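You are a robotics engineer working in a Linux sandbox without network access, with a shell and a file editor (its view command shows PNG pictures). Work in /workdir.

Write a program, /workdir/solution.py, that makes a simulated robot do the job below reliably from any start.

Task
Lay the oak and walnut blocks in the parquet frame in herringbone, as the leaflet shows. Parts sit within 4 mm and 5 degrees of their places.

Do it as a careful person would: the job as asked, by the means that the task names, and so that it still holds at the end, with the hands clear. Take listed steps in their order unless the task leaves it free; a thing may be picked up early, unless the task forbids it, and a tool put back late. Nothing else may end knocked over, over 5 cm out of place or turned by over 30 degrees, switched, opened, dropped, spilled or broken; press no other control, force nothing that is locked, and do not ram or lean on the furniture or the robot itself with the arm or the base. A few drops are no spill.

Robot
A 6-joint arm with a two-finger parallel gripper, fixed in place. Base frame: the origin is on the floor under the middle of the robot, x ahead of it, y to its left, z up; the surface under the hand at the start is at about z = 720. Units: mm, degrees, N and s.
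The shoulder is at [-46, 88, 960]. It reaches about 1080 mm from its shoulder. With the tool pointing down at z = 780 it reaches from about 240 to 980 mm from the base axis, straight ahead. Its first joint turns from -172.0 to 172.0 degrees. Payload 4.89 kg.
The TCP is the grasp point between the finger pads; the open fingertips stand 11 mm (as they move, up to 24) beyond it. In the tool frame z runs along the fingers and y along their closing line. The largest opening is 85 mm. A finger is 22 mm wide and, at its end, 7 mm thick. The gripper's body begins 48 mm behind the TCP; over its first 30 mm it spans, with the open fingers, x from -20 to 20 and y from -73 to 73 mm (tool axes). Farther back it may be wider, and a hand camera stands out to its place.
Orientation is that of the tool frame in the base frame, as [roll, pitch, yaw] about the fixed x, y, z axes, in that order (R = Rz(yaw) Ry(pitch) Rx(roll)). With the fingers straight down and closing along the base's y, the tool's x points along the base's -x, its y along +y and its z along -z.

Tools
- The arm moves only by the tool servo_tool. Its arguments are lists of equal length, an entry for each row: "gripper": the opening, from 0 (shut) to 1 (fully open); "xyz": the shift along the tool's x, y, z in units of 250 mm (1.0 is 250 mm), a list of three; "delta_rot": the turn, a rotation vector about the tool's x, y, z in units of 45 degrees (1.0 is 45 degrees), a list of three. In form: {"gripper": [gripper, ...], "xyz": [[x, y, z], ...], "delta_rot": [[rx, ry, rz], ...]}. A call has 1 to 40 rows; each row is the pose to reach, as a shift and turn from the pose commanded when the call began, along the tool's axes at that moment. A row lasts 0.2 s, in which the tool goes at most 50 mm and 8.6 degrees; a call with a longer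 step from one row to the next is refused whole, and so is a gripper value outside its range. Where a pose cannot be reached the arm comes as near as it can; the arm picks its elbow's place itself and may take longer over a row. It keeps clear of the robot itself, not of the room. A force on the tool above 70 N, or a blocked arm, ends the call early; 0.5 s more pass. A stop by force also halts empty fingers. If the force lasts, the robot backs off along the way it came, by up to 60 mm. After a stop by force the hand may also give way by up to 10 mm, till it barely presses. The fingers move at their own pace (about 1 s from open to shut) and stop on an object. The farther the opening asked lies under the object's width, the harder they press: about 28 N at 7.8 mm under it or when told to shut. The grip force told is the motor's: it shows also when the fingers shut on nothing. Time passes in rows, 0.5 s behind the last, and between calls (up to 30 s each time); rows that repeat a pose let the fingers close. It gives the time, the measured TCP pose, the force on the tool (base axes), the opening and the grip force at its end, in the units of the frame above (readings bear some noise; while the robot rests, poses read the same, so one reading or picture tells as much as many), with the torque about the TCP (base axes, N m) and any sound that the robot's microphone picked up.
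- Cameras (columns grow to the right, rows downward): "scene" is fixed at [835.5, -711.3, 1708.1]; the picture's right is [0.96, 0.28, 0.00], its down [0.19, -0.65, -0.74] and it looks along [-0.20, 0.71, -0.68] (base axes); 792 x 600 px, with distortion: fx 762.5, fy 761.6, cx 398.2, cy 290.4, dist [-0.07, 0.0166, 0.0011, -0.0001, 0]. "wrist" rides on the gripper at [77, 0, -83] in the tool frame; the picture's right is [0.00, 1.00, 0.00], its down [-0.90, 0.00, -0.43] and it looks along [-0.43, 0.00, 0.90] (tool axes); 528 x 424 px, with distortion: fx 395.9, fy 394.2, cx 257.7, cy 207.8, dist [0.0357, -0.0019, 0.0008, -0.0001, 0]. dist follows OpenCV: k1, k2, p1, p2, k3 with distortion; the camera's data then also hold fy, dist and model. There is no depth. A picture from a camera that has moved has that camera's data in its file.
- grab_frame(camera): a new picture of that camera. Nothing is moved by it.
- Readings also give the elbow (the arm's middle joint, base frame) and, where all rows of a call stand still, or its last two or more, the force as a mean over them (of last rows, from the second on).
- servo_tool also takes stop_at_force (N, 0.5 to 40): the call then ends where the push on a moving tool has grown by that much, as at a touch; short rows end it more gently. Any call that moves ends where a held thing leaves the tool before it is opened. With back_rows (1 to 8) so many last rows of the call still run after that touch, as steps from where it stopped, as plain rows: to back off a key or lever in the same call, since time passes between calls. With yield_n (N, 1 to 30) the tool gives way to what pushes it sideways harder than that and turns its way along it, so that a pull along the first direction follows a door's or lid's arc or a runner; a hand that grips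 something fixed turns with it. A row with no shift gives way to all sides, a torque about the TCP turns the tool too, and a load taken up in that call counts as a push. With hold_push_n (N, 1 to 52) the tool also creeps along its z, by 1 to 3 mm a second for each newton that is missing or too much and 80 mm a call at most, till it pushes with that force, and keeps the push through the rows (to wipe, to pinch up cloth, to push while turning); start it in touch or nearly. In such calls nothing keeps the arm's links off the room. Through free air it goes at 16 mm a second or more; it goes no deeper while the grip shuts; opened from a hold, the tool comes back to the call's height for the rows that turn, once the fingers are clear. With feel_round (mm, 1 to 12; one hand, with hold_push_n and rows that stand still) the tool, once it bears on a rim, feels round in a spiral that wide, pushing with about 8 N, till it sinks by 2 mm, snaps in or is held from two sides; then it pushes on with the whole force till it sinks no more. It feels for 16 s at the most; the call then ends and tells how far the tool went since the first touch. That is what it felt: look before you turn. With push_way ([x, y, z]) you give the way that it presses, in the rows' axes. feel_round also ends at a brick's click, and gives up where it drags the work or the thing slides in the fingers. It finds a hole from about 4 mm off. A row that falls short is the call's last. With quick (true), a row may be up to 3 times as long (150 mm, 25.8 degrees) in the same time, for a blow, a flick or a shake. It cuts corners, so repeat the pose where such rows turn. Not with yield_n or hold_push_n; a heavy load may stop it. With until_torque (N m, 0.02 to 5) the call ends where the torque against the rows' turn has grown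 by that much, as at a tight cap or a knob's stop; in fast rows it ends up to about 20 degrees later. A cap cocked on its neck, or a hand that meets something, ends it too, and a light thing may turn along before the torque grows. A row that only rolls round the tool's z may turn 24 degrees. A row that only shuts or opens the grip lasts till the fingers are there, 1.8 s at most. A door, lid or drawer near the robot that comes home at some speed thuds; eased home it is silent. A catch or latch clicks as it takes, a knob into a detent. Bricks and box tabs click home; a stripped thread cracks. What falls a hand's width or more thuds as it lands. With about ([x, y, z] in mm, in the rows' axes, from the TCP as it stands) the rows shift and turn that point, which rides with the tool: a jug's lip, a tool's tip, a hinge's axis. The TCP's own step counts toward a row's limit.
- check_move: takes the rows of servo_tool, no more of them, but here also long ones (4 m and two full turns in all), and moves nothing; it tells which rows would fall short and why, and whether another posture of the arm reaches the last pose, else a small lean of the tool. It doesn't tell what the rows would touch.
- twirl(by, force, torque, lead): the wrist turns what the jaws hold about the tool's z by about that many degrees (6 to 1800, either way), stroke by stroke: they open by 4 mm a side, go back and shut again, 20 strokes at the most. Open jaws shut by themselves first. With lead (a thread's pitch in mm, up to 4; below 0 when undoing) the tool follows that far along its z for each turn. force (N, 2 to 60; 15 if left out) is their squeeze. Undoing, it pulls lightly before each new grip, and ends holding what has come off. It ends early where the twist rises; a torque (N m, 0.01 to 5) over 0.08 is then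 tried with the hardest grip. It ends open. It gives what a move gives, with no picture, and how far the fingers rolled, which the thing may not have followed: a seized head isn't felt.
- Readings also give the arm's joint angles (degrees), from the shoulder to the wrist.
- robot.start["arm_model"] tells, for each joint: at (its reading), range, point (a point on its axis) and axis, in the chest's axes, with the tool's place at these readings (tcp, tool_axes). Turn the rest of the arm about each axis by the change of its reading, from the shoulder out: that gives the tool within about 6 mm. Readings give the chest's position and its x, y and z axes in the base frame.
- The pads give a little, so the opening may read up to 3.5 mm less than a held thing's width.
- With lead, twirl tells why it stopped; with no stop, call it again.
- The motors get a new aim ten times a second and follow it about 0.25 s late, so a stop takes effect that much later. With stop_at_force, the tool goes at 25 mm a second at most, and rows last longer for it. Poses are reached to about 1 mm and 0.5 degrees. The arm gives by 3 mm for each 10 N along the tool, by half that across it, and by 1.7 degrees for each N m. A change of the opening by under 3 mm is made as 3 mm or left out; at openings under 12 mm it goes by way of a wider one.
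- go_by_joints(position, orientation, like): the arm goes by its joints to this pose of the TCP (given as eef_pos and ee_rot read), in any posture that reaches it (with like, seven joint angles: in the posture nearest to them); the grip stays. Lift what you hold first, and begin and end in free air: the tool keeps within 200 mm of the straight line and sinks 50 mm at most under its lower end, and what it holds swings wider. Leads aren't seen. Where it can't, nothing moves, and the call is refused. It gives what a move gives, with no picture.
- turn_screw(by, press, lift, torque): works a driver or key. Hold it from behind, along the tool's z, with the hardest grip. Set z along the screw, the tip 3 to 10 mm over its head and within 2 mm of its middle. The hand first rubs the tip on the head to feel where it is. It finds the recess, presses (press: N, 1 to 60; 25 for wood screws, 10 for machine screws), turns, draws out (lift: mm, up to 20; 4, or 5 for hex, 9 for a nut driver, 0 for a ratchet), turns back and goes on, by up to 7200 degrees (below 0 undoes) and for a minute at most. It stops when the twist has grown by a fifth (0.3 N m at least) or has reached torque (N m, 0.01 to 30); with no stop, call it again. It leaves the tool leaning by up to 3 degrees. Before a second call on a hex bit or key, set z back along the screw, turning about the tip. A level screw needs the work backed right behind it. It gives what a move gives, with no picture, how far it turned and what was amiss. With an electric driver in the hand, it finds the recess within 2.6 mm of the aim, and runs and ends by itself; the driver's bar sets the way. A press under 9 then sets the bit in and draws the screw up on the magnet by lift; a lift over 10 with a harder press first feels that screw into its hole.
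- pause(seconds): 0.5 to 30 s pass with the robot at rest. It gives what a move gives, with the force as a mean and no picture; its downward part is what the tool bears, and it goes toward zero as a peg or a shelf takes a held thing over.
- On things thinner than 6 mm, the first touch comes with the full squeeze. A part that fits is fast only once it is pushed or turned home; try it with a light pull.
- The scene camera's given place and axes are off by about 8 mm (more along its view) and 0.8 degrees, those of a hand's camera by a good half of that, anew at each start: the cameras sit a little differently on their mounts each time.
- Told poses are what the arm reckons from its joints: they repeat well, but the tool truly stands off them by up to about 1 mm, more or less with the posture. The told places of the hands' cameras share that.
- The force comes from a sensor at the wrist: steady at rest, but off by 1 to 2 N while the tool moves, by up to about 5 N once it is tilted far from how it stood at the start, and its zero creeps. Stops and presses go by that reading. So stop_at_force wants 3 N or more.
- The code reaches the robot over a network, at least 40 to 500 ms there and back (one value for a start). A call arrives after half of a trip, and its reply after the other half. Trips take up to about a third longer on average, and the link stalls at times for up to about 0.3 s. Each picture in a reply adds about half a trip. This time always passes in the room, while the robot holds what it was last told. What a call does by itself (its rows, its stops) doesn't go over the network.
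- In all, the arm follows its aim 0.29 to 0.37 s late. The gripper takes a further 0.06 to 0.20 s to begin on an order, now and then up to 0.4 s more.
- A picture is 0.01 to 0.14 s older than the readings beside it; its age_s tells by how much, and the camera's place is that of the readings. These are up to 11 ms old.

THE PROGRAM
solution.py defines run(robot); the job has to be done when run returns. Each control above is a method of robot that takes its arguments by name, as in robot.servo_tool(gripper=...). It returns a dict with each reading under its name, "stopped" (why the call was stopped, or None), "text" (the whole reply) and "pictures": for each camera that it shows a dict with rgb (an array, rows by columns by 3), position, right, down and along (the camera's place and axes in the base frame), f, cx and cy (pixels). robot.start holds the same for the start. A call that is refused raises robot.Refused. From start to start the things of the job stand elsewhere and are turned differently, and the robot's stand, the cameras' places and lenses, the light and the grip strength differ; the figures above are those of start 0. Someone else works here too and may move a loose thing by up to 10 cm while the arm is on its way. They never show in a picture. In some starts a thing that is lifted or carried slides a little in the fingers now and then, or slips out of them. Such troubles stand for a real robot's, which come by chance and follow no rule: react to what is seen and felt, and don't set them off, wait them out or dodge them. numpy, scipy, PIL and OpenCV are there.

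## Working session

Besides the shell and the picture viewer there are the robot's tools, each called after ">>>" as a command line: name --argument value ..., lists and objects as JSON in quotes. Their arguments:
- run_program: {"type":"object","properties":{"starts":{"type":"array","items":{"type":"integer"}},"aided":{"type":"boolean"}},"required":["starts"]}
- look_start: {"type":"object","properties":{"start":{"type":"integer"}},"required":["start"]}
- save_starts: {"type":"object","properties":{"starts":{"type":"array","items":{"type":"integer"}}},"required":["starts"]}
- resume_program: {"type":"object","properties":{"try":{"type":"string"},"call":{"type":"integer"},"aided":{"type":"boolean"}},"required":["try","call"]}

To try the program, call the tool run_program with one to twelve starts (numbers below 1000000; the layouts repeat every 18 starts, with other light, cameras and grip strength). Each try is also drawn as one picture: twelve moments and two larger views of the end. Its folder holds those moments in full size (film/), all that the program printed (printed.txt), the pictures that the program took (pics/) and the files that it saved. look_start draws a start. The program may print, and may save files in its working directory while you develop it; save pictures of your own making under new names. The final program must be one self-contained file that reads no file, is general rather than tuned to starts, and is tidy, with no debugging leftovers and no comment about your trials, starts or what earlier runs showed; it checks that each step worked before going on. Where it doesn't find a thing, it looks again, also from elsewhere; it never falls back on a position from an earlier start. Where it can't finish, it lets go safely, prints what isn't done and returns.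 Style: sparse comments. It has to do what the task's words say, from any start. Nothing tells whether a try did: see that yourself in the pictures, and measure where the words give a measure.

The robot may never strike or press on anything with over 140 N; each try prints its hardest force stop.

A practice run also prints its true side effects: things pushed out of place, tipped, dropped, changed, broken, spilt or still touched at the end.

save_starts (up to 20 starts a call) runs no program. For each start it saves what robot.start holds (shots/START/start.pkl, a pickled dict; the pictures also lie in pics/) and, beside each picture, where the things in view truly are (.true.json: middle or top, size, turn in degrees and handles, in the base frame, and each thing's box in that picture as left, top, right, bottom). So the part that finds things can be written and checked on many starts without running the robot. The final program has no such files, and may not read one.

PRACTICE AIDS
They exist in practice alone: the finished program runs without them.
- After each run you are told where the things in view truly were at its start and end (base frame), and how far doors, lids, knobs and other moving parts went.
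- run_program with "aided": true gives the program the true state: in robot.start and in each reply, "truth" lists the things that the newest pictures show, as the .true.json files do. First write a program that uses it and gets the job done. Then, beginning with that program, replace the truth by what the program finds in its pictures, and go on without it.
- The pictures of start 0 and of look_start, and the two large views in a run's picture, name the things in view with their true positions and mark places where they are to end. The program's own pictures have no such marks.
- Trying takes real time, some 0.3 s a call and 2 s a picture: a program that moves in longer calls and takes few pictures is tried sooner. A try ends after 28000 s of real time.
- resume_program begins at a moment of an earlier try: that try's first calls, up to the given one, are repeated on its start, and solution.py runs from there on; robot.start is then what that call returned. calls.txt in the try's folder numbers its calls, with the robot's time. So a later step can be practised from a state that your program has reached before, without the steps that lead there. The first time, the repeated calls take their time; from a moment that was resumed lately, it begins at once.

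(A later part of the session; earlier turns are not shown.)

```bash
cd /workdir && ls && cat mk.sh && cat dev.py && wc -l p*.py && cat p6_job.py
```

```text
S.py
base.py
cal.pkl
collect.py
dev.py
ds.py
ed.py
final_v1.py
fit0.py
held_cases.pkl
lg.sh
lib0.py
mk.sh
old
p1_geom.py
p2_view.py
p3_find.py
p4_arm.py
p5_bench.py
p6_job.py
pics
pr.pkl
rs.py
runs
shots
solution.py
start0
t1.py
t10.py
t11.py
t12.py
t13.py
t14.py
t15.py
t16.py
t17.py
t18.py
t19.py
t2.py
t20.py
t21.py
t22.py
t23.py
t24.py
t25.py
t26.pkl
t26.py
t27.py
t28.py
t29.py
t3.py
t30.pkl
t30.py
t4.py
t5.py
t6.py
t7.pkl
t7.py
t7b.py
t8.py
t9.py
v
x1.py
x2.py
cd /workdir; cat p1_geom.py p2_view.py p3_find.py p4_arm.py p5_bench.py p6_job.py > S.py
if [ "$1" = final ]; then grep -v '# DEV$' S.py > solution.py; else cat S.py dev.py > solution.py; fi
python3 -c "import solution"

import pickle as _pk, builtins as _bi
_LOG = None
_run, _look = run, Arm.look
_SHOTS = []
def print(*a):
    global _LOG
    _LOG = _LOG or open("log.txt", "w")
    _bi.print(*a, file=_LOG, flush=True)
    if str(a[0]).startswith(("Not", "All", "The", "  long", "  short", "  square")): _bi.print(*a)
def _look2(self):
    v = _look(self)
    job = _JOB[0]; b = job.bench
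    P = lambda q: q and (q.p, q.R)
    _SHOTS.append(dict(rgb=v.rgb.astype("u1"), f=v.f, c=v.c, dist=v.dist, pose=P(v.pose), tool=P(v.tool), opening=self.reading["grip_width"],
                       time=self.reading["time"], frame=P(b.frame), leaflet=P(b.leaflet), laid=[tuple(x) for x in b.laid],
                       held=job.held and (job.held.wood, job.held.cells, P(job.held.pose))))
    print("      [pic %d]" % (len(_SHOTS) - 1))
    return v
Arm.look = _look2
_JOB = []; _init = Job.__init__
def _init2(self, robot):
    _init(self, robot); _JOB[:] = [self]
Job.__init__ = _init2
def run(robot):
    try:
        _run(robot)
        _check(robot)
    finally:
        for k, s in enumerate(_SHOTS):
            s["rgb"] = cv2.imencode(".png", s["rgb"])[1]
        _pk.dump(_SHOTS, open("shots.pkl", "wb"))


INJECT = 0.0
SHIFT = 0.0
_lay, _rng, _DONE = Job.lay, np.random.default_rng(), set()
def _lay2(self, slot):
    arm, bench = self.arm, self.bench
    if slot not in _DONE and _rng.random() < INJECT:
        _DONE.add(slot)
        place = bench.in_place(slot).pose
        self.rise()
        goal = self.hand_for(slot, (THICK + 16) * UP)
        path = arm.between((arm.aim.p, arm.heading, arm.lean), goal, 60)
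        near = [q for q in path if np.abs(self.frame.local(q[0])[:2]).max() < 165 and bench.headroom(*q, 50, self.held) > 20] or [goal]
        q = near[_rng.integers(len(near))]
        d = goal[0] - arm.aim.p; d /= np.linalg.norm(d)
        self.travel(q[0] - 20 * d, q[1], q[2])
        arm.carrying = False
        arm.go(q[0] + 20 * d, opening=50, step=20)
        arm.fingers(0)
        raise Dropped([q[0] + 45 * d])
    return _lay(self, slot)
Job.lay = _lay2
_stray, _STR = find_stray, []
def find_stray(views, kind, around, solids, table):
    r = _stray(views, kind, around, solids, table)
    truth = _JOB[0].arm.robot.grab_frame(camera="wrist").get("truth")
    _STR.append(dict(n=len(_SHOTS), count=len(views), kind=kind, around=around, solids=solids, table=table, truth=truth, found=r and (r.pose.p, r.pose.R), share=r.share))
    _pk.dump(_STR, open("strays.pkl", "wb"))
    if truth:
        print("  truth", [(t["centre"], t["yaw"], t["tilt"]) for t in truth if t["name"] == repr(Block(*kind, None)) and flat(np.array(t["centre"]) - around) < 130 and (t["tilt"] or all(flat(np.array(t["centre"]) - _JOB[0].bench.in_place(s).pose.p) > 4 for s in _JOB[0].bench.laid))])
    return r

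_F0 = []
_measure = Job.measure_frame
def _measure2(self):
    _measure(self); _F0[:] = [self.frame]
Job.measure_frame = _measure2
def _check(robot):
    job = _JOB[0]
    d = _F0[0].inverse() * job.frame
    _bi.print("time", job.arm.reading["time"], "creep", d.p[:2].round(1), round(d.yaw, 2))
    truth = robot.grab_frame(camera="scene").get("truth")
    if truth:
        worst = []
        for s in SLOTS:
            b = job.bench.in_place(s)
            c = [t for t in truth if t["name"] == repr(b)]
            t = min(c, key=lambda t: flat(np.array(t["centre"]) - b.pose.p))
            worst.append([flat(np.array(t["centre"]) - b.pose.p), abs(t["centre"][2] - 750), abs(wrap(t["yaw"] - b.pose.yaw, 90 if s.cells == 1 else 180)), t["tilt"]])
        _bi.print("worst xy, z, yaw, tilt", np.max(worst, 0).round(1))
_pick, _SH = Job.pick, []
def _pick2(self, block, grip):
    if SHIFT and len(self.bench.laid) in (0, 3, 7, 11, 15) and len(self.bench.laid) not in _SH:
        _SH.append(len(self.bench.laid))
        _pick(self, block, grip)
        size = _rng.choice([8, 20, 50, 100]); a = _rng.uniform(0, 360); t = _rng.uniform(-1, 1) * size / 5
        self.bench.frame = slid(self.frame, [*(size * way(a))[:2], t])
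        print("! shifted", size, round(a), round(t))
    else:
        _pick(self, block, grip)
Job.pick = _pick2
NUDGE = 0.0
_seat = Job.seat
def _seat2(self, slot, block, heading):
    _seat(self, slot, block, heading)
    b = self.bench
    free = [d for d, side in ((self.frame.R[:, 0], (1, 0)), (-self.frame.R[:, 1], (0, 1))) if b.beside(slot, *side) is None]
    if slot in b.laid and free and _rng.random() < NUDGE:
        step = sum(d * _rng.uniform(3, 13) for d in free)
        print("! nudged", (self.frame.R.T @ step).round())
        self.drag(b.in_place(slot).top + tip_length(TOUCH_OPENING) * UP, heading, 0, step)
Job.seat = _seat2
FLIP = 0.0
FLIP_FROM = 0
_INSP, _FL = [], set()
_under = Job.upside_down
def _under2(self):
    r = _under(self)
    truth = self.arm.robot.grab_frame(camera="wrist").get("truth")
    t = truth and min(truth, key=lambda t: np.linalg.norm(np.array(t["centre"]) - (self.arm.tool * self.held.pose).p))
    _INSP.append(dict(n=len(_SHOTS), count=3, kind=self.held.kind, pose=(self.held.pose.p, self.held.pose.R), tilt=t and t["tilt"], said=r))
    _pk.dump(_INSP, open("insp.pkl", "wb"))
    print("  side", r, t and t["tilt"])
    if t and self.plain and r != (t["tilt"] > 90): _bi.print("WRONG side", self.held, r, len(_SHOTS))
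    slot = self.open_slots()[0]
    if not r and self.plain and slot not in _FL and len(self.bench.laid) >= FLIP_FROM:
        _FL.add(slot)
        return _rng.random() < FLIP
    return r
Job.upside_down = _under2
_prep = Job.prepare
def _prep2(self):
    _prep(self)
    if FLIP: self.fallen |= {(s.wood, s.cells) for s in SLOTS}
Job.prepare = _prep2
  144 p1_geom.py
  118 p2_view.py
  414 p3_find.py
  142 p4_arm.py
  281 p5_bench.py
  601 p6_job.py
 1700 total


# ---------------------------------------------------------------- the job

class Job:
    def __init__(self, robot):
        self.arm = Arm(robot)
        self.bench = Bench(self.arm)
        self.held = None        # the block in the fingers, with its pose in the tool's axes
        self.grain = 0          # the bearing of its grain from its own x
        self.plain = False      # whether it can be laid straight from this grip
        self.undersides = []    # how clearly its bevel showed each time that it was turned over
        self.fallen = set()     # the kinds of which a block has fallen and may lie upside down
        self.traces = []        # where to look for blocks that were lost from sight
        self.doubts = []        # finds that the pictures bear out only in part
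        self.blanks = []        # where a block seemed to be but the fingers found none

    @property
    def frame(self):
        return self.bench.frame

    def rise(self):
        """Straight up, until the hand and what it holds are above everything."""
        arm, z = self.arm, self.bench.table + CRUISE
        if self.held:
            hang = self.held.placed(Pose(np.zeros(3), arm.aim.R) * self.held.pose).bottom
            z = max(z, self.frame.p[2] + THICK + 14 - hang)
        if arm.aim.p[2] < z - 3:
            arm.go(arm.within_reach(at_height(arm.aim.p, z), arm.lean), step=15 if self.held else 25, rest=0)

    def travel(self, p, heading, lean=0.0, opening=None):
        """Goes there above the blocks, round the leaflet if need be, and comes down from above."""
        arm, bench = self.arm, self.bench
        opening = arm.opening if opening is None else opening
        if flat(p - arm.aim.p) > 35 or abs(wrap(heading - arm.heading)) > 10:
            self.rise()
        start, wide = (arm.aim.p, arm.heading, arm.lean), max(opening, arm.opening)
        goal = (at_height(p, max(p[2], min(start[0][2], bench.table + CRUISE))), heading, lean)

        def room(route):
            return min(bench.headroom(*pose, wide, self.held)
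                       for a, b in zip([start] + route, route) for pose in arm.between(a, b, 12))

        def toward_robot(pose, distance, turned):
            distance = min(distance, max(0, self.frame.local(pose[0])[1] + FRONT))
            return arm.within_reach(pose[0] - distance * self.frame.R[:, 1], turned[2]), turned[1], turned[2]

        routes = [[goal]]
        for distance in (0, 70, 140, 210):
            routes += [[toward_robot(goal, distance, goal), goal], [toward_robot(start, distance, start), goal],
                       [toward_robot(start, distance, start), toward_robot(goal, distance, goal), goal]]
        enough = min(25, bench.headroom(*start, wide, self.held), bench.headroom(*goal, wide, self.held)) - 2
        route = next((r for r in routes if room(r) >= enough), None) or max(routes, key=room)
        for stop in route:
            arm.go(*stop, opening=opening, step=24 if self.held else 42)
        if goal[0][2] > p[2] + 1:
            arm.go(p, step=20)
        arm.trust_reading()

    def without_held(self, view):
        return view.without([self.held.placed(view.tool * self.held.pose).corners(2)]) if self.held else view

    def look(self):
        return self.without_held(self.arm.look())

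    @property
    def clear_opening(self):
        """The opening that hides least of a picture, unless a block is held."""
        return 0 if self.held else 85

    def go_over(self, point, height, heading=None):
        """To about that height above the table, where the camera has the point near its middle."""
        heading = self.arm.azimuth(point) if heading is None else heading
        p = self.arm.within_reach(at_height(point, self.bench.table + height) - way(heading) * (0.3 * height - 35))
        for _ in range(30):
            if self.bench.headroom(p, heading, 0, 85) > 20:
                break
            p = self.arm.within_reach(p + 0.08 * at_height(self.frame.world([0, -100, 0]) - p, 0))
        self.travel(p, heading, opening=self.clear_opening)

    def look_over(self, point, height, heading=None):
        self.go_over(point, height, heading)
        return self.look()

    def feel(self, point, heading, above=13, force=3.5):
        """How far over the point the fingertips meet something, or None."""
        p = point + tip_length(TOUCH_OPENING) * UP
        self.travel(p + above * UP, heading, 0, TOUCH_OPENING)
        if self.arm.go(p - 7 * UP, step=1.6, guard=force, rest=0):
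            return self.arm.tool.p[2] - p[2]
        return None

    # ------------------------------------------------------------ getting to know the bench

    def find_frame(self):
        """The frame's rough pose, from the scene camera and then from above it."""
        arm, ahead = self.arm, np.array([550.0, 100.0, self.frame.p[2] if self.frame else TABLE + FLOOR])
        arm.go(arm.within_reach(at_height(arm.aim.p, TABLE + 320)), opening=self.clear_opening)
        guess, score, _ = spot_frame(arm.look_from_afar(), ahead, 650)
        for place in [guess.p] + [ahead + [0, y, 0] for y in (250, 0, -250)]:
            azimuth = arm.azimuth(place)
            arm.go(arm.within_reach(at_height(place, TABLE + 320) - 70 * way(azimuth)), azimuth, 0)
            for look, around, reach in ((self.look, place, 250), (arm.look_from_afar, ahead, 650)):
                guess, score, label = spot_frame(look(), around, reach)
                print("  spot", guess.p.round(), round(guess.yaw), round(score, 2), round(label, 2))  # DEV
                if score > 0.5 and label > 0.1 and (not self.frame or abs(wrap(guess.yaw - self.frame.yaw)) < 60):
                    self.bench.frame = guess
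                    return
        raise Trouble("the frame was not found")

    def measure_frame(self):
        """Feels the frame's height, then finds its exact pose and how the hand's camera truly sits."""
        heading = self.frame.yaw + 90
        height = self.feel(self.frame.p, heading, 18)
        if height is None or height > 8:
            raise Trouble("the frame's floor was not felt")
        self.bench.frame = Pose(self.frame.p + height * UP, self.frame.R)
        for enough in (0.85, 0.7):
            views = [self.look_over(self.frame.world([x, 0, 0]), above, heading + turned)
                     for x, above, turned in ((0, 200, 90), (-85, 240, 0), (85, 240, 0), (0, 170, -90))]
            frame, mount, share = calibrate(views, self.frame, self.arm.mount)
            print("frame", frame.p.round(1), round(frame.yaw, 2), mount.p.round(1), round(share, 2))  # DEV
            if share > enough:
                self.bench.frame, self.arm.mount = frame, mount
                return
        raise Trouble("the frame's edges do not fit the pictures")

    def survey(self):
        arm, bench, views = self.arm, self.bench, []
        for x, y in ((310, -140), (300, 60), (0, -140), (-310, -140), (-300, 60)):
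            self.travel(arm.within_reach(self.frame.world([x, y, 290])), self.frame.yaw + 90, opening=85)
            views.append(arm.look())
        leaflet, strength = find_leaflet(views, self.frame)
        bench.leaflet = leaflet if strength > 0.1 else bench.leaflet
        wall, strength = find_wall(views[3:], self.frame)
        bench.wall = wall if strength > 0.1 else bench.wall
        bench.patches = []
        for view in views:
            bench.note_blocks(view)
        print("survey", len(bench.loose), self.frame.local(leaflet.p).round(), round(strength, 2), bench.missing())  # DEV

    def check_frame(self):
        """Follows the frame, which may have been moved; gives a picture of it."""
        for _ in range(4):
            view, old = self.look_over(self.frame.world([0, -10, 0]), 215, self.frame.yaw + 90), self.frame
            frame, share = self.bench.frame_in(view, old, (4, 4, 1.5))
            if share < 0.72:
                shifts = (0, -7, 7, -14, 14)
                frame, share = max((self.bench.frame_in(view, slid(old, [x, y, 0]), (5, 5, 3.5))
                                    for x in shifts for y in shifts), key=lambda fit: fit[1])
            print("  frame", self.frame.local(frame.p)[:2].round(1), round(frame.yaw - self.frame.yaw, 2), round(share, 2))  # DEV
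            still = flat(frame.p - old.p) < 3 and abs(wrap(frame.yaw - old.yaw)) < 1
            if share < (0.55 if still else 0.65):
                self.find_frame()
                continue
            self.bench.frame = frame
< truncated lines 361-501 >
...grip.plain and abs(width - CELL) < 2
        self.held = block.placed(Pose(pose.p * [1, 0, 1], np.diag([-1.0, 1, -1])) if self.plain else pose)
        self.grain = 90 * round((block.grain_in(view) - grip.heading) / 90)
        arm.carrying, self.blanks, bench.bumps = True, [], []
        bench.forget(block)

    def release(self):
        self.arm.carrying, self.held = False, None
        self.arm.fingers(min(85, self.arm.reading["grip_width"] + GRIP_ROOM))

    def tcp_for(self, middle, heading, lean):
        """The TCP that holds the block's middle at that point."""
        return middle - tool_axes(heading, lean) @ self.held.pose.p

    def put_down(self, leans=()):
        """Sets the held block on a free spot of the table; gives that spot and the hand's heading."""
        arm, bench = self.arm, self.bench
        self.rise()
        spot, heading = bench.free_spot(self.held, arm.reading["grip_width"], leans)
        up = self.held.pose.R[:, 2] * -np.sign(self.held.pose.R[2, 2])
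        lean = float(np.clip(np.degrees(np.arctan2(-up[0], -up[2])), -20, 20)) * (abs(up[2]) > 0.6)
        print("  put down", spot.round(), round(lean))  # DEV
        self.travel(at_height(self.tcp_for(spot, heading, lean), arm.aim.p[2]), heading, lean)
        arm.go(at_height(arm.aim.p, bench.table + tip_length(0) + 4), step=2.5, guard=4, rest=0)
        self.release()
        self.rise()
        self.traces.insert(0, spot)
        return spot, heading

    def quarter_turn(self, block, heading):
        """Tips the block over toward the heading, holding it all the way; gives it as it then lies, or None."""
        arm, table, middle = self.arm, self.bench.table, block.pose.p
        first, last = ROLL_LEANS
        tips = at_height(middle, max(middle[2], block.top[2] - CELL))
        p = tips - tool_axes(heading, first)[:, 2] * (tip_length(CELL) + 2)
        arm.go(at_height(p, arm.aim.p[2]), heading, first, CELL + GRIP_ROOM + 4)
        arm.go(at_height(p, block.top[2] + 35))
        arm.trust_reading()
        touched = arm.go(p, step=4, guard=5)
        if not touched:
            arm.fingers(0)
        print("  quarter", touched, arm.reading["grip_width"], arm.force)  # DEV
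        if touched or abs(arm.reading["grip_width"] - CELL) > 2:
            arm.fingers(CELL + GRIP_ROOM + 4)
            return None
        self.held, arm.carrying = block.placed(arm.tool.inverse() * block.pose), True
        lifted = at_height(middle, table + block.half[0] + 35)
        arm.go(self.tcp_for(lifted, heading, first), step=15, rest=0)
        arm.go(self.tcp_for(lifted, heading, last), lean=last)
        drop = self.held.placed(arm.tool * self.held.pose).bottom - table
        arm.go(arm.aim.p - (drop - 10) * UP, step=12, rest=0)
        arm.go(arm.aim.p - 16 * UP, step=1.6, guard=3.5, rest=0)
        block = self.held.placed(arm.tool * self.held.pose)
        print("   set", bool(arm.reading["stopped"]), round(block.bottom - table, 1), round(block.tilt), arm.force)  # DEV
        self.release()
        return self.bench.settled(block)

    def turn_over(self):
        """Sets the held block down and turns it onto its other face."""
        arm, table, block = self.arm, self.bench.table, self.held
        high = table + max(CRUISE, 2 * block.half[0] + 35)
        spot, heading = self.put_down(ROLL_LEANS)
        block = block.placed(level(at_height(spot, table + THICK / 2), heading))
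        for _ in range(2):
            block = block and self.quarter_turn(block, heading)
            arm.go(at_height(arm.aim.p, high), step=15)
        arm.go(arm.aim.p + 20 * UP, lean=0)

    # ------------------------------------------------------------ laying it

    def see_held(self, view):
        """Measures how the block sits in the fingers, and whether it can be laid like that."""
        def supports(block):
            return np.array([block.support([view], inner) for inner in (True, False)])

        expected = self.held.placed(view.tool * self.held.pose)
        still = expected.fitted([view], [0.6, 0.6, 0.3, 0.2, 0.3, 0.6], 5)
        guesses = [expected.placed(expected.pose.nudged([x, 0, 0, 0, pitch, 0]))
                   for x in (0, -6, 6, -14, 14) for pitch in (0, -8, 8)]
        slid_to = max((guess.fitted([view], [4, 0.6, 3, 0.2, 4, 0.6], 16) for guess in guesses),
                      key=lambda b: supports(b).mean() - np.abs(b.corners() - expected.corners()).max() / 100)
        seen = slid_to if (supports(slid_to) > supports(still) + 0.12).all() else still
        change = expected.pose.inverse() * seen.pose  # DEV
        print("  held", "SLID" * (seen is slid_to), change.p.round(1), Rotation.from_matrix(change.R).as_rotvec(degrees=True).round(1), round(still.support([view]), 2), round(slid_to.support([view]), 2))  # DEV
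        self.held = seen.placed(view.tool.inverse() * seen.pose)
        depth = -self.held.pose.local([0, 0, tip_length(CELL)])[2] + THICK / 2
        self.plain = seen.support([view]) > 0.55 and self.held.tilt < 7 and 2.5 < depth < GRIP_DEPTH + 2.5

    def upside_down(self):
        """Turns the held block in the light to see whether the broad bevel of its underside is up."""
        point, views = self.arm.aim.p, []
        for turned in (0, 80, -80):
            self.go_over(point, CRUISE + 10, self.arm.azimuth(point) + turned)
            views.append(self.arm.look())
        sign = np.mean([self.held.placed(view.tool * self.held.pose).underside_in(view) for view in views])
        self.see_held(views[-1])
        print("  underside", round(sign, 2), self.undersides)  # DEV
        # In doubt it is turned over, and the two faces are compared.
        if not self.plain or len(self.undersides) > 3 or sign < max([0.05] + self.undersides[-1:]) - 0.2:
            return False
        self.undersides.append(sign)
        return True

    def hand_for(self, slot, offset):
        """The TCP, heading and lean that hold the block level at that offset from its place."""
        place = self.bench.in_place(slot).pose
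        azimuth = self.arm.azimuth(self.frame.p)
        yaw = azimuth + wrap(place.yaw - self.grain - azimuth, 180)
        tool = level(place.p + offset, yaw) * self.held.pose.inverse()
        heading = bearing(tool.R[:, 1]) - 90
        return tool.p, heading, float(np.degrees(np.arcsin(tool.R[:, 2] @ way(heading))))

    def hover(self, slot):
        """Holds the block over its place; tells whether the frame shows there as expected."""
        self.rise()
        self.travel(*self.hand_for(slot, (THICK + 16) * UP))
        view = self.arm.look()
        self.see_held(view)
        frame, share = self.bench.frame_in(self.without_held(view), self.frame, (1.5, 1.5, 0.25))
        print("  hover", self.frame.local(frame.p)[:2].round(1), round(frame.yaw - self.frame.yaw, 2), round(share, 2))  # DEV
        if share > 0.62:
            self.bench.frame = frame
        return share > 0.62

    def snug(self, direction, distance):
        """Slides the held block until it touches or is home, at last so slowly that the frame stays put."""
        arm, start = self.arm, self.arm.aim.p
        for reach, step in ((distance - 1.3, 0.8), (distance + 1.0, 0.15)):
            if reach > 0 and arm.go(start + direction * reach, step=step, guard=3, rest=0):
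                break
        print("   snug", bool(arm.reading["stopped"]), step, round((arm.tool.p - start) @ direction - distance, 1), (self.frame.R.T @ arm.force).round(1))  # DEV

    def insert(self, slot, play):
        """Lowers the held block beside its place and slides it home; tells whether it went in."""
        arm, bench = self.arm, self.bench
        offset, across, high, low = np.zeros(3), np.zeros(3), [], []
        for home, side in ((-self.frame.R[:, 0], (1, 0)), (self.frame.R[:, 1], (0, 1))):
            behind, ahead = bench.beside(slot, *side), bench.beside(slot, -side[0], -side[1])
            if behind != "block":
                offset -= play * home
                (high if behind else low).append((home, play))
            elif ahead == "rail":
                offset += play * home
                across -= (play + 1) * home
                low.append((home, 1.0))
        self.travel(*self.hand_for(slot, offset + 26 * UP))
        # First between the rim's height and that of the laid blocks, then below the rim.
        if arm.go(self.hand_for(slot, offset + 15 * UP)[0], step=2.5, guard=5):
            return False
        if across.any():
            arm.go(arm.aim.p + across, step=0.8, guard=3)
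        for direction, distance in high:
            self.snug(direction, distance)
        tips = self.frame.p[2] + THICK + 1.0 + 11 * abs(np.sin(np.radians(arm.lean)))
        if arm.go(at_height(arm.aim.p, tips + tip_length(CELL)), step=1.5, guard=6):
            print("   down touched", arm.force)  # DEV
            if self.held.placed(arm.tool * self.held.pose).bottom > self.frame.p[2] + RIM - 2:
                return False
        for direction, distance in low:
            self.snug(direction, distance)
        print("   at", (self.frame.R.T @ (arm.tool.world(self.held.pose.p) - bench.in_place(slot).pose.p)).round(1))  # DEV
        return True

    def lay(self, slot):
        """Carries the held block to its place and lets it go there; tells whether that worked."""
        for play in PLAYS:
            if (play > PLAYS[0] or not self.hover(slot)) and self.plain:
                self.check_frame()
                self.hover(slot)
            if self.plain and self.insert(slot, play):
                self.release()
                self.arm.go(self.arm.aim.p + 13 * UP, step=7, rest=0)
                self.seat(slot, self.bench.in_place(slot), self.arm.heading)
                return True
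        return False

    def seat(self, slot, block, heading):
        """Counts the block as laid if it is felt to lie flat and is seen in its place."""
        bench = self.bench
        self.lose(block)
        height = self.feel(block.top, heading)
        if height is not None and 1.2 < height < 10:
            self.feel(block.top, heading, force=15)
            height = self.feel(block.top, heading)
        print("   top", height and round(height, 1))  # DEV
        if height is None:
            self.blanks.append(block.pose.p)
        if height is None or abs(height) > 1.5:
            return
        bench.laid.append(slot)
        view = self.check_frame()
        place = bench.in_place(slot)
        seen = place.fitted([view], [5, 5, 0, 0, 0, 3], 14)
        print("  laid", place.pose.local(seen.pose.p)[:2].round(1), round(place.support([view]), 2), round(seen.support([view]), 2))  # DEV
        if flat(seen.pose.p - place.pose.p) > 3 and seen.support([view]) > max(0.7, place.support([view]) + 0.3):
            bench.laid.remove(slot)
            bench.loose.append(seen)
        for other in list(bench.laid):
            if bench.in_place(other).wood_in(view) != other.wood:
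                print("! wrong wood", other)  # DEV
                height = self.feel(bench.in_place(other).top, self.frame.yaw + 90, 45)
                if height is None:
                    bench.laid.remove(other)
        bench.note_blocks(view)
        if slot in bench.laid:
            self.traces, self.undersides = [], []

    def nearly_in(self, block, slot):
        place = self.bench.in_place(slot)
        turned = abs(wrap(block.pose.yaw - place.pose.yaw, 90 if slot.cells == 1 else 180))
        return (block.kind == place.kind and block.tilt < 1 and abs(block.bottom - place.bottom) < 1
                and flat(block.pose.p - place.pose.p) < 12 and turned < 6)

    def slide_home(self, slot, block):
        place = self.bench.in_place(slot)
        step = place.pose.p - block.pose.p
        if flat(step) > 1.5:
            self.drag(block.top + tip_length(TOUCH_OPENING) * UP, block.pose.yaw, 0, step * (1 + 1.5 / flat(step)))
        self.bench.forget(block)
        self.seat(slot, place, place.pose.yaw)

    # ------------------------------------------------------------ the whole

    def advance(self, slot):
        """Does the next thing that the slot needs."""
        bench, kind = self.bench, (slot.wood, slot.cells)
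        if self.held:
            if self.held.kind != kind or not self.plain:
                self.put_down()
            elif kind in self.fallen and self.upside_down():
                self.turn_over()
            elif not self.lay(slot):
                self.traces.append(bench.in_place(slot).pose.p)
                self.put_down()
            return
        block = self.choose(slot)
        topple, grip = bench.plan_topple(block), bench.best_grip(block)
        if self.nearly_in(block, slot):
            self.slide_home(slot, block)
        elif topple:
            self.topple(block, *topple)
        elif grip:
            self.pick(block, grip)
        else:
            self.slide(block)

    def prepare(self):
        self.find_frame()
        self.measure_frame()
        self.survey()

    def open_slots(self):
        return [slot for slot in SLOTS if slot not in self.bench.laid]

    def work(self):
        """Goes on until all is laid; gives what stopped it otherwise."""
        steps, troubles, ready = Counter(), Counter(), False
        while self.open_slots():
            slot = self.open_slots()[0]
            steps[slot] += 1
            if steps[slot] > 30:
                return "a block would not go in"
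            print(tuple(slot), self.arm.reading["time"])  # DEV
            try:
                if ready:
                    self.advance(slot)
                else:
                    self.prepare()
                    ready = True
            except Dropped as dropped:
                print("! dropped", self.held, dropped.places[0].round())  # DEV
                self.fallen.add(self.held.kind)
                self.held, self.traces = None, dropped.places + self.traces
            except (Trouble, ValueError) as trouble:
                print("! trouble", trouble)  # DEV
                troubles[slot] += 1
                if troubles[slot] > 3:
                    return str(trouble)
        return None

    def withdraw(self):
        """Sets down whatever is held and takes the hand clear."""
        try:
            if self.held:
                self.put_down()
        except Trouble:
            self.release()
        if self.frame:
            self.rise()
            self.travel(self.arm.within_reach(self.frame.world([0, -120, 260])), self.frame.yaw + 90, opening=85)


def run(robot):
    job = Job(robot)
    reason = job.work()
    try:
        job.withdraw()
    except Trouble as trouble:
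        print("The hand could not be taken clear:", trouble)
    if reason:
        print(f"Not done, as {reason}. Still to lay:")
        for slot in job.open_slots():
            print(f"  {Block(slot.wood, slot.cells, None)} at column {slot.column + 1}, row {slot.row + 1}")
    else:
        print("All 16 blocks are laid.")
```

```bash
cd /workdir && cat p5_bench.py
```

```text
# ---------------------------------------------------------------- the bench

Slot = namedtuple("Slot", "wood column row cells")
# tips: where the fingertips go; plain: the block can be laid straight from this grip
Grip = namedtuple("Grip", "tips heading width plain")
SLOTS = [Slot(*entry) for entry in PATTERN]


def cells_of(slot):
    across, down = (1, 0) if slot.wood == "oak" else (0, 1)
    return [(slot.column + k * across, slot.row + k * down) for k in range(slot.cells)]


class Bench:
    """What is known of the table: the frame, the loose blocks and what the hand must avoid."""

    def __init__(self, arm):
        self.arm = arm
        self.frame = self.leaflet = self.wall = None
        self.loose, self.laid = [], []
        self.patches = []   # where wood showed but no whole block
        self.bumps = []     # grips on the way to which the fingers met something
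        self.ground = np.zeros((0, 2))

    @property
    def table(self):
        return self.frame.p[2] - FLOOR

    def frame_box(self):
        return self.frame.world(box_corners(-OUTER, OUTER, -FRONT, OUTER, -FLOOR, RIM))

    def leaflet_boxes(self):
        half = LEAFLET_WIDTH / 2
        sheet = rectangle(-half, half, 0, LEAFLET_HEIGHT) @ turn("x", LEAFLET_SLOPE).T
        return [self.leaflet.world(np.vstack([rectangle(-half, half, 0, 190), sheet[2:]]))] if self.leaflet else []

    def in_place(self, slot):
        """The slot's block as it lies when all are snug toward the far left corner."""
        column, row = np.mean(cells_of(slot), 0) + 0.5
        middle = [column * CELL - INNER, INNER - row * CELL, THICK / 2]
        return Block(slot.wood, slot.cells, self.frame * level(middle, 0 if slot.wood == "oak" else 90))

    def laid_boxes(self, margin=1.0):
        return [self.in_place(slot).corners(margin) for slot in self.laid]

    def seams(self):
        """The edges where laid oak meets laid walnut, in the frame's axes."""
        woods, seams = {cell: slot.wood for slot in self.laid for cell in cells_of(slot)}, []
        for (column, row), wood in woods.items():
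            corner = np.array([(column + 1) * CELL - INNER, INNER - (row + 1) * CELL, THICK])
            for neighbour, along in (((column + 1, row), [0, CELL, 0]), ((column, row + 1), [-CELL, 0, 0])):
                if woods.get(neighbour, wood) != wood:
                    seams.append((corner, corner + along, 0))
        return seams

    def frame_in(self, view, guess, spread):
        """The frame's pose near a guess, and the share of its edges and seams that the picture shows there."""
        boxes = [guess.world(self.frame.local(box)) for box in self.laid_boxes()]
        frame, share = fit_frame([view.without(boxes)], guess, spread)
        seams = contrasts(view, frame, self.seams(), 2.5)
        seams = seams[~np.isnan(seams)]
        return frame, (16 * share + (seams > 0.15).sum()) / (16 + len(seams))

    def beside(self, slot, across, down):
        """What borders on the slot on that side: "rail", "block" or None."""
        near = {(column + across, row + down) for column, row in cells_of(slot)}
        if any(not 0 <= k < 6 for cell in near for k in cell):
            return "rail"
        return "block" if any(near & set(cells_of(other)) for other in self.laid) else None

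    def solids(self, but=()):
        """The outline and the height of all that stands on the table."""
        parts = [(-OUTER, OUTER, -FRONT, OUTER, -FLOOR, 0),
                 (-OUTER, -INNER, -FRONT, OUTER, 0, RIM), (INNER, OUTER, -FRONT, OUTER, 0, RIM),
                 (-OUTER, OUTER, -FRONT, -INNER, 0, RIM), (-OUTER, OUTER, INNER, OUTER, 0, RIM)]
        boxes = [self.frame.world(box_corners(*part)) for part in parts] + self.leaflet_boxes()
        boxes += self.laid_boxes(0) + [b.corners() for b in self.loose if b not in but]
        return [(footprint(box), box[:, 2].max()) for box in boxes]

    def of_kind(self, kind):
        return [b for b in self.loose if b.kind == kind]

    def missing(self):
        """The kinds of which fewer are known than are still needed."""
        needed = Counter((s.wood, s.cells) for s in SLOTS if s not in self.laid)
        return list(needed - Counter(b.kind for b in self.loose))

    def forget(self, block):
        self.loose = [b for b in self.loose if b is not block]

    def astray(self, block):
        return block.tilt > 1 or block.bottom > self.table + 2

    def settled(self, block):
        """A block with one side nearly flat on a known surface lies just so."""
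        p, R = block.pose.p, block.pose.R
        axis = np.abs(R[2]).argmax()
        righting = np.degrees(np.cross(R[:, axis] * np.sign(R[2, axis]), UP))
        angle, height = (6 - block.cells, 2.5) if axis == 2 else (10, 4)
        for z in self.table + block.half[axis] + np.array([0, FLOOR, FLOOR + THICK, FLOOR + RIM]):
            if np.linalg.norm(righting) < angle and abs(p[2] - z) < height:
                return block.placed(Pose(at_height(p, z), spin(righting) @ R))
        return block

    def note_blocks(self, view):
        """Brings the list of loose blocks up to date with a picture."""
        view = view.without([self.frame_box()] + self.leaflet_boxes())
        found, patches = find_blocks(view, self.table)
        strays = [b.footprint() for b in self.loose if self.astray(b)]
        found = [b for b in found if self.on_bench(b.pose.p) and all(gap(b.footprint(), s) > -6 for s in strays)]
        wood = view.wood()

        def gone(old):
            if any(gap(old.footprint(), new.footprint()) < -6 for new in found):
                return True
            face = grid(old.pose, old.half[0] - 6, old.half[1] - 6, 5.0).reshape(-1, 3)
            return np.mean(view.sees(face) & (view.at(wood, face) < 0.3)) > 0.3

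        self.loose = [old for old in self.loose if not gone(old)] + found
        self.patches += [p for p in patches if self.on_bench(p)]
        self.ground = footprint(np.vstack([self.ground, self.frame_box()[:, :2]] + [b.pose.p[:2] for b in found]))

    def on_bench(self, p):
        x, y, _ = self.frame.local(p)
        return abs(x) < 650 and -260 < y < 480

    def on_known_ground(self, p, margin=0.0):
        return cv2.pointPolygonTest(self.ground.astype(np.float32), (float(p[0]), float(p[1])), True) > margin

    def headroom(self, p, heading, lean=0.0, opening=CELL + GRIP_ROOM, held=None):
        """The room between the hand and the leaflet or the wall."""
        y = opening / 2
        balls = [(0, 0, -85, 43), (0, 0, -135, 43), (0, 0, -185, 45), (0, 0, -245, 60), (-40, 0, -90, 30),
                 (78, 0, -92, 31)]
        for side in (-1, 1):
            balls += [(0, side * (y + 3), 14, 12), (0, side * (y + 8), -12, 16), (0, side * (34 + y / 2), -45, 21)]
        if held:
            balls += [(*held.pose.world([k * (held.half[0] - 17), 0, 0]), 24) for k in (-1, 0, 1)]
        balls = np.array(balls, float)
        points, room = Pose(p, tool_axes(heading, lean)).world(balls[:, :3]), np.full(len(balls), 500.0)
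        if self.leaflet:
            q = self.leaflet.local(points) @ turn("x", LEAFLET_SLOPE)
            nearest = np.clip(q, [-LEAFLET_WIDTH / 2, 0, 0], [LEAFLET_WIDTH / 2, LEAFLET_HEIGHT, 0])
            room = np.linalg.norm(q - nearest, axis=1)
        if self.wall:
            room = np.minimum(room, self.wall.local(points)[:, 0])
        return float((room - balls[:, 3]).min())

    def room_at(self, p, heading, lean=0.0, opening=CELL + GRIP_ROOM):
        """The least headroom on the way down to p; none if that is out of reach."""
        points = [p + z * UP for z in (-2, 32, 64)]
        if not all(self.arm.reaches(q, heading, lean) for q in points[::2]):
            return 0.0
        return min(self.headroom(q, heading, lean, opening) for q in points)

    def grip_at(self, block, hand, solids):
        """The grip with the hand over that spot, and the room that its fingers have; or None."""
        cut = hand.local(block.wires(28))
        cut = cut[np.abs(cut[:, 0]) < 6]
        low, high = cut[:, 1].min(), cut[:, 1].max()
        top = min(cut[cut[:, 1] < low + 3.5, 2].max(), cut[cut[:, 1] > high - 3.5, 2].max())
        hand, y = hand.nudged([0, (low + high) / 2, 0, 0, 0, 0]), (high - low) / 2
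        near = [(gap(hand.world(rectangle(-11, 11, s * (y + 1.5), s * (y + GRIP_ROOM / 2 + out))), outline), z - up)
                for outline, z in solids for out, up in ((7, 0), (14, 10)) for s in (-1, 1)]
        floor = max([self.table + 2] + [z + 0.8 for room, z in near if room < 1.5])
        plain = block.tilt < 1 and abs(2 * y - CELL) < 2 and top - GRIP_DEPTH >= floor
        z = top - GRIP_DEPTH if plain else max(top - 12, floor)
        if 2 * y > 74 or top - z < 5:
            return None
        room = min([8.0] + [room for room, height in near if height > z - 0.5])
        return Grip(at_height(hand.p, z), hand.yaw, 2 * y, plain), room

    def best_grip(self, block, solids=None):
        """How to take the block from above, or None."""
        solids = self.solids([block]) if solids is None else solids
        solids = [(outline, z) for outline, z in solids if gap(outline, block.footprint()) < 28]
        best, choice = -np.inf, None
        for heading in block.lie + 90 * np.arange(4):
            spare = np.ptp(block.corners() @ way(heading)) / 2 - 18
            for shift in (0, -8, 8, -16, 16, -24, 24, -30, 30):
                hand = level(at_height(block.pose.p, 0) + shift * way(heading), heading)
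                if abs(shift) > max(spare, 0) or not self.arm.reaches(at_height(hand.p, self.table + 50), heading):
                    continue
                grip, room = self.grip_at(block, hand, solids) or (None, 0)
                if grip is None or any(flat(grip.tips - b.tips) < 6 and abs(wrap(heading - b.heading, 180)) < 10
                                       for b in self.bumps):
                    continue
                head = self.room_at(grip.tips + tip_length(grip.width) * UP, heading, 0, grip.width + GRIP_ROOM)
                score = (20 * grip.plain + room + min(head, 35) / 4 - abs(shift) / 5 - grip.tips[2] / 2
                         - abs(wrap(heading - self.arm.azimuth(grip.tips))) / 60)
                if head > 8 and score > best:
                    best, choice = score, grip
        return choice

    def touch_pose(self, block, step):
        """Where to press on the block to slide it, with the least lean: (TCP, heading, lean), or None."""
        top = block.top - 7 * step / flat(step)
        azimuth = self.arm.azimuth(top)
        for lean in (0, 12, 18, 24, 30, 36, 42):
            for heading in azimuth + np.array([0, -20, 20, -45, 45, -90, 90]):
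                p = top - tool_axes(heading, lean) @ [11 if lean else 0, 0, tip_length(TOUCH_OPENING)]
                if self.room_at(p, heading, lean, TOUCH_OPENING) > 8:
                    return p, heading, lean
        return None

    def slides(self, block):
        """Straight slides of the block, the shortest first, each with the loose blocks in its way."""
        shape = block.footprint()
        things = [(b, b.footprint()) for b in self.loose if b is not block]
        things += [(None, outline) for outline, z in self.solids(self.loose) if z > block.bottom + 3]
        things = [(b, o, min(5.0, gap(shape, o) - 1)) for b, o in things if gap(shape, o) < 180]
        for length in range(15, 170, 12):
            for angle in range(0, 360, 15):
                step = length * way(self.frame.yaw + angle)
                if not self.on_known_ground(block.pose.p + step, -8):
                    continue
                swept = footprint(np.vstack([shape, shape + step[:2]]))
                hits = [b for b, o, need in things if gap(swept, o) < need]
                if None not in hits:
                    yield step, swept, hits

    def plan_slide(self, block):
        """Which block to slide, and how, so that this one can be gripped or at least has more room; or None."""
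        def can_slide(b, step):
            pose = self.touch_pose(b, step)
            return pose and all(self.room_at(pose[0] + k * step, *pose[1:], TOUCH_OPENING) > 8 for k in (0.5, 1))

        def frees(step, without):
            moved = block.placed(Pose(block.pose.p + step * (1 - 7 / flat(step)), block.pose.R))
            return self.best_grip(moved, self.solids([block] + without)) and can_slide(block, step)

        slides = list(self.slides(block))
        for step, _, hits in slides:
            if not hits and frees(step, []):
                return block, step
        for step, swept, hits in sorted(slides, key=lambda s: len(s[2])):
            if hits and frees(step, hits):
                for aside, _, more in self.slides(hits[0]):
                    if not more and gap(swept, hits[0].footprint() + aside[:2]) > 14 and can_slide(hits[0], aside):
                        return hits[0], aside
        others = [outline for outline, z in self.solids([block]) if z > block.bottom + 3]
        slides.sort(key=lambda s: -min((gap(block.footprint() + s[0][:2], o) for o in others), default=0))
        for step, _, hits in slides:
            if not hits and can_slide(block, step):
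                return block, step
        return None

    def plan_topple(self, block):
        """For a block that stands on its side on the table: the TCP, the heading and the way to tip it; or None."""
        if block.tilt < 80 or block.bottom > self.table + 3:
            return None
        half = np.ptp(block.corners() @ way(block.lie)) / 2
        for toward in block.lie + np.array([90, -90]):
            spot = level(block.top, toward)
            fall = spot.world(rectangle(THICK / 2, block.top[2] - self.table + 23, -half, half))
            p = spot.world([THICK / 2 + 6, 0, tip_length(TOUCH_OPENING)])
            if self.on_known_ground(fall.mean(0), -8) and all(gap(fall, o) > 4 for o, _ in self.solids([block])):
                for heading in (toward, toward + 180):
                    if all(self.room_at(p + k * way(toward), heading, 0, TOUCH_OPENING) > 8 for k in (0, 26)):
                        return p, heading, way(toward)
        return None

    def free_spot(self, block, width, leans):
        """Where on the table, and how turned, the block has the most room, and so has the hand at these leans."""
        solids, spots = self.solids(), []
        x, y = max(45, block.half[0] + 8), width / 2 + 24
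        for p in grid(self.frame, 460, 240, 20.0).reshape(-1, 3):
            if not self.on_known_ground(p, 5) or np.abs(self.frame.local(p)).max() < OUTER + y:
                continue
            for heading in self.arm.azimuth(p) + np.arange(-90, 91, 30):
                fingers = level(p, heading).world(rectangle(-x, x, -y, y))
                hand = level(p, heading).world(rectangle(-130, 130, -55, 55)) if leans else fingers
                room = min(40, *(gap(hand if z > self.table + THICK + 3 else fingers, o) for o, z in solids))
                spots.append((room - flat(p - self.frame.p) / 50, p, heading))
        for _, p, heading in sorted(spots, key=lambda spot: -spot[0]):
            if all(self.room_at(p - lean * way(heading) + z * UP, heading, lean, 85) > 25 + 0.7 * abs(lean)
                   for lean in (0, *leans) for z in (10, 70)):
                return p, heading
        raise Trouble("there is no free spot on the table")
```

```bash
cd /workdir && sed -n 125,285p p6_job.py
```

```text
                return
        raise Trouble("the frame's edges do not fit the pictures")

    def survey(self):
        arm, bench, views = self.arm, self.bench, []
        for x, y in ((310, -140), (300, 60), (0, -140), (-310, -140), (-300, 60)):
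            self.travel(arm.within_reach(self.frame.world([x, y, 290])), self.frame.yaw + 90, opening=85)
            views.append(arm.look())
        leaflet, strength = find_leaflet(views, self.frame)
        bench.leaflet = leaflet if strength > 0.1 else bench.leaflet
        wall, strength = find_wall(views[3:], self.frame)
        bench.wall = wall if strength > 0.1 else bench.wall
        bench.patches = []
        for view in views:
            bench.note_blocks(view)
        print("survey", len(bench.loose), self.frame.local(leaflet.p).round(), round(strength, 2), bench.missing())  # DEV

    def check_frame(self):
        """Follows the frame, which may have been moved; gives a picture of it."""
        for _ in range(4):
            view, old = self.look_over(self.frame.world([0, -10, 0]), 215, self.frame.yaw + 90), self.frame
            frame, share = self.bench.frame_in(view, old, (4, 4, 1.5))
            if share < 0.72:
                shifts = (0, -7, 7, -14, 14)
                frame, share = max((self.bench.frame_in(view, slid(old, [x, y, 0]), (5, 5, 3.5))
                                    for x in shifts for y in shifts), key=lambda fit: fit[1])
            print("  frame", self.frame.local(frame.p)[:2].round(1), round(frame.yaw - self.frame.yaw, 2), round(share, 2))  # DEV
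            still = flat(frame.p - old.p) < 3 and abs(wrap(frame.yaw - old.yaw)) < 1
            if share < (0.55 if still else 0.65):
                self.find_frame()
                continue
            self.bench.frame = frame
            if still:
                return view
        raise Trouble("the frame was lost from sight")

    # ------------------------------------------------------------ finding a block

    def look_for_missing(self, places):
        """Looks near these places for the blocks that are missing, however they may lie."""
        bench, done = self.bench, []
        for place in places:
            if not bench.missing() or any(flat(place - p) < 60 for p in done):
                continue
            done.append(place)
            views = [self.look_over(place, 210, self.arm.azimuth(place) + turned) for turned in (0, 80, -80)]
            for view in views:
                bench.note_blocks(view)
            # From one side alone, a block that stands on its edge can pass for a flat one.
            bench.loose = [b for b in bench.loose if flat(b.pose.p - place) > 100 or bench.astray(b)
                           or b.fitted(views, [2, 2, 0, 0, 0, 2], 6).support(views) > 0.9]
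            for kind in bench.missing() * 2:
                if kind in bench.missing():
                    stray = bench.settled(find_stray(views, kind, place, bench.solids(), bench.table))
                    if all(np.linalg.norm(stray.pose.p - p) > 12 for p in self.blanks):
                        (bench.loose if stray.share > 0.85 else self.doubts).append(stray)

    def search_widely(self, kind):
        bench = self.bench
        self.survey()
        for x, y in ((-400, -60), (-380, 180), (-170, 130), (170, 130), (380, 180), (400, -60), (0, -160)):
            if not bench.of_kind(kind):
                bench.note_blocks(self.look_over(self.frame.world([x, y, 0]), 260))
        patches = [p for p in bench.patches if all(flat(p - b.pose.p) > 15 for b in bench.loose)]
        for place in [self.frame.p] + sorted(patches, key=lambda p: flat(p - self.frame.p))[:10]:
            if not bench.of_kind(kind):
                self.look_for_missing([place])

    def choose(self, slot):
        """A block that has gone astray comes first, else the nearest one that suits the slot."""
        bench, kind = self.bench, (slot.wood, slot.cells)
        self.doubts = []
        if self.traces:
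            self.check_frame()
            self.look_for_missing(self.traces)
            self.traces = []
        for block in bench.loose + self.doubts:
            if block.share > 0.6 and self.nearly_in(block, slot):
                return block
        if not bench.of_kind(kind):
            self.search_widely(kind)
        if not bench.of_kind(kind):
            doubts = [b for b in self.doubts if b.kind == kind and b.share > 0.6]
            bench.loose += sorted(doubts, key=lambda b: -b.share)[:1]
        blocks = [b for b in bench.loose if bench.astray(b)] or bench.of_kind(kind)
        if not blocks:
            self.blanks = []
            raise Trouble(f"no {Block(*kind, None)} is in sight")
        return min(blocks, key=lambda b: flat(b.pose.p - self.frame.p) + (0 if bench.best_grip(b) else 1000))

    def lose(self, block, *places):
        self.bench.forget(block)
        self.traces += places or [block.pose.p]

    def see_again(self, block, view):
        """The block as a new picture shows it, or None if it is no longer there."""
        bench = self.bench
        upright = block.pose.R[2] ** 2
        seen = block.fitted([view], 3 * np.r_[1 - upright, upright], 14)
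        if bench.astray(block):
            there = seen.support([view]) > 0.6
        else:
            there = seen.support([view]) > 0.8 and seen.wood_in(view) == block.wood
        print("  again", block, block.pose.local(seen.pose.p).round(1), round(seen.support([view]), 2), seen.wood_in(view))  # DEV
        bench.note_blocks(view)
        bench.loose = [b for b in bench.loose if b is not block and not (there and flat(b.pose.p - seen.pose.p) < 12)]
        if not there:
            self.lose(block)
            return None
        bench.loose.append(seen)
        return seen

    # ------------------------------------------------------------ moving a block about

    def drag(self, p, heading, lean, step):
        """Presses lightly with the fingertips, the TCP at p, and draws what is under them along."""
        arm = self.arm
        self.travel(p + 14 * UP, heading, lean, TOUCH_OPENING)
        touched = arm.go(p - 6 * UP, step=1.6, guard=3.5, rest=0)
        print("  drag", touched, (arm.tool.p - p).round(1), step.round(), lean, arm.force)  # DEV
        if touched and abs(arm.tool.p[2] - p[2]) < 5:
            arm.go(arm.aim.p - 2.2 * UP)
            print("   pressed", (arm.tool.p - p).round(1), arm.force)  # DEV
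            arm.go(arm.aim.p + step, step=4, guard=12)
            print("   drawn", (arm.tool.p - p).round(1), arm.force, arm.reading["stopped"])  # DEV
        self.rise()

    def slide(self, block):
        """Slides the block, or one that is in its way, so that it can be gripped."""
        bench = self.bench
        block = self.see_again(block, self.look_over(block.pose.p, 170))
        if block is None or bench.best_grip(block):
            return
        plan = bench.plan_slide(block)
        if plan is None:
            self.lose(block)
            raise Trouble(f"the {block} cannot be reached")
        block, step = plan
        self.drag(*bench.touch_pose(block, step), step)
        self.lose(block, block.pose.p + step, block.pose.p)

    def topple(self, block, p, heading, direction):
        self.drag(p, heading, 0, 26 * direction - 5 * UP)
        self.lose(block)

    def pick(self, block, grip):
        arm, bench = self.arm, self.bench
        self.travel(grip.tips + 87 * UP, grip.heading, opening=grip.width + GRIP_ROOM)
        view = arm.look()
        block = self.see_again(block, view)
        grip = block and bench.best_grip(block)
        if not grip:
            return
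        p = grip.tips + tip_length(grip.width) * UP
        if abs(wrap(grip.heading - arm.heading)) > 10:
            self.travel(at_height(p, arm.aim.p[2]), grip.heading, opening=grip.width + GRIP_ROOM)
        arm.go(p + 30 * UP, grip.heading, 0, grip.width + GRIP_ROOM)
        arm.trust_reading()
        touched = arm.go(p, step=4, guard=5)
        if not touched:
            arm.fingers(0)
```

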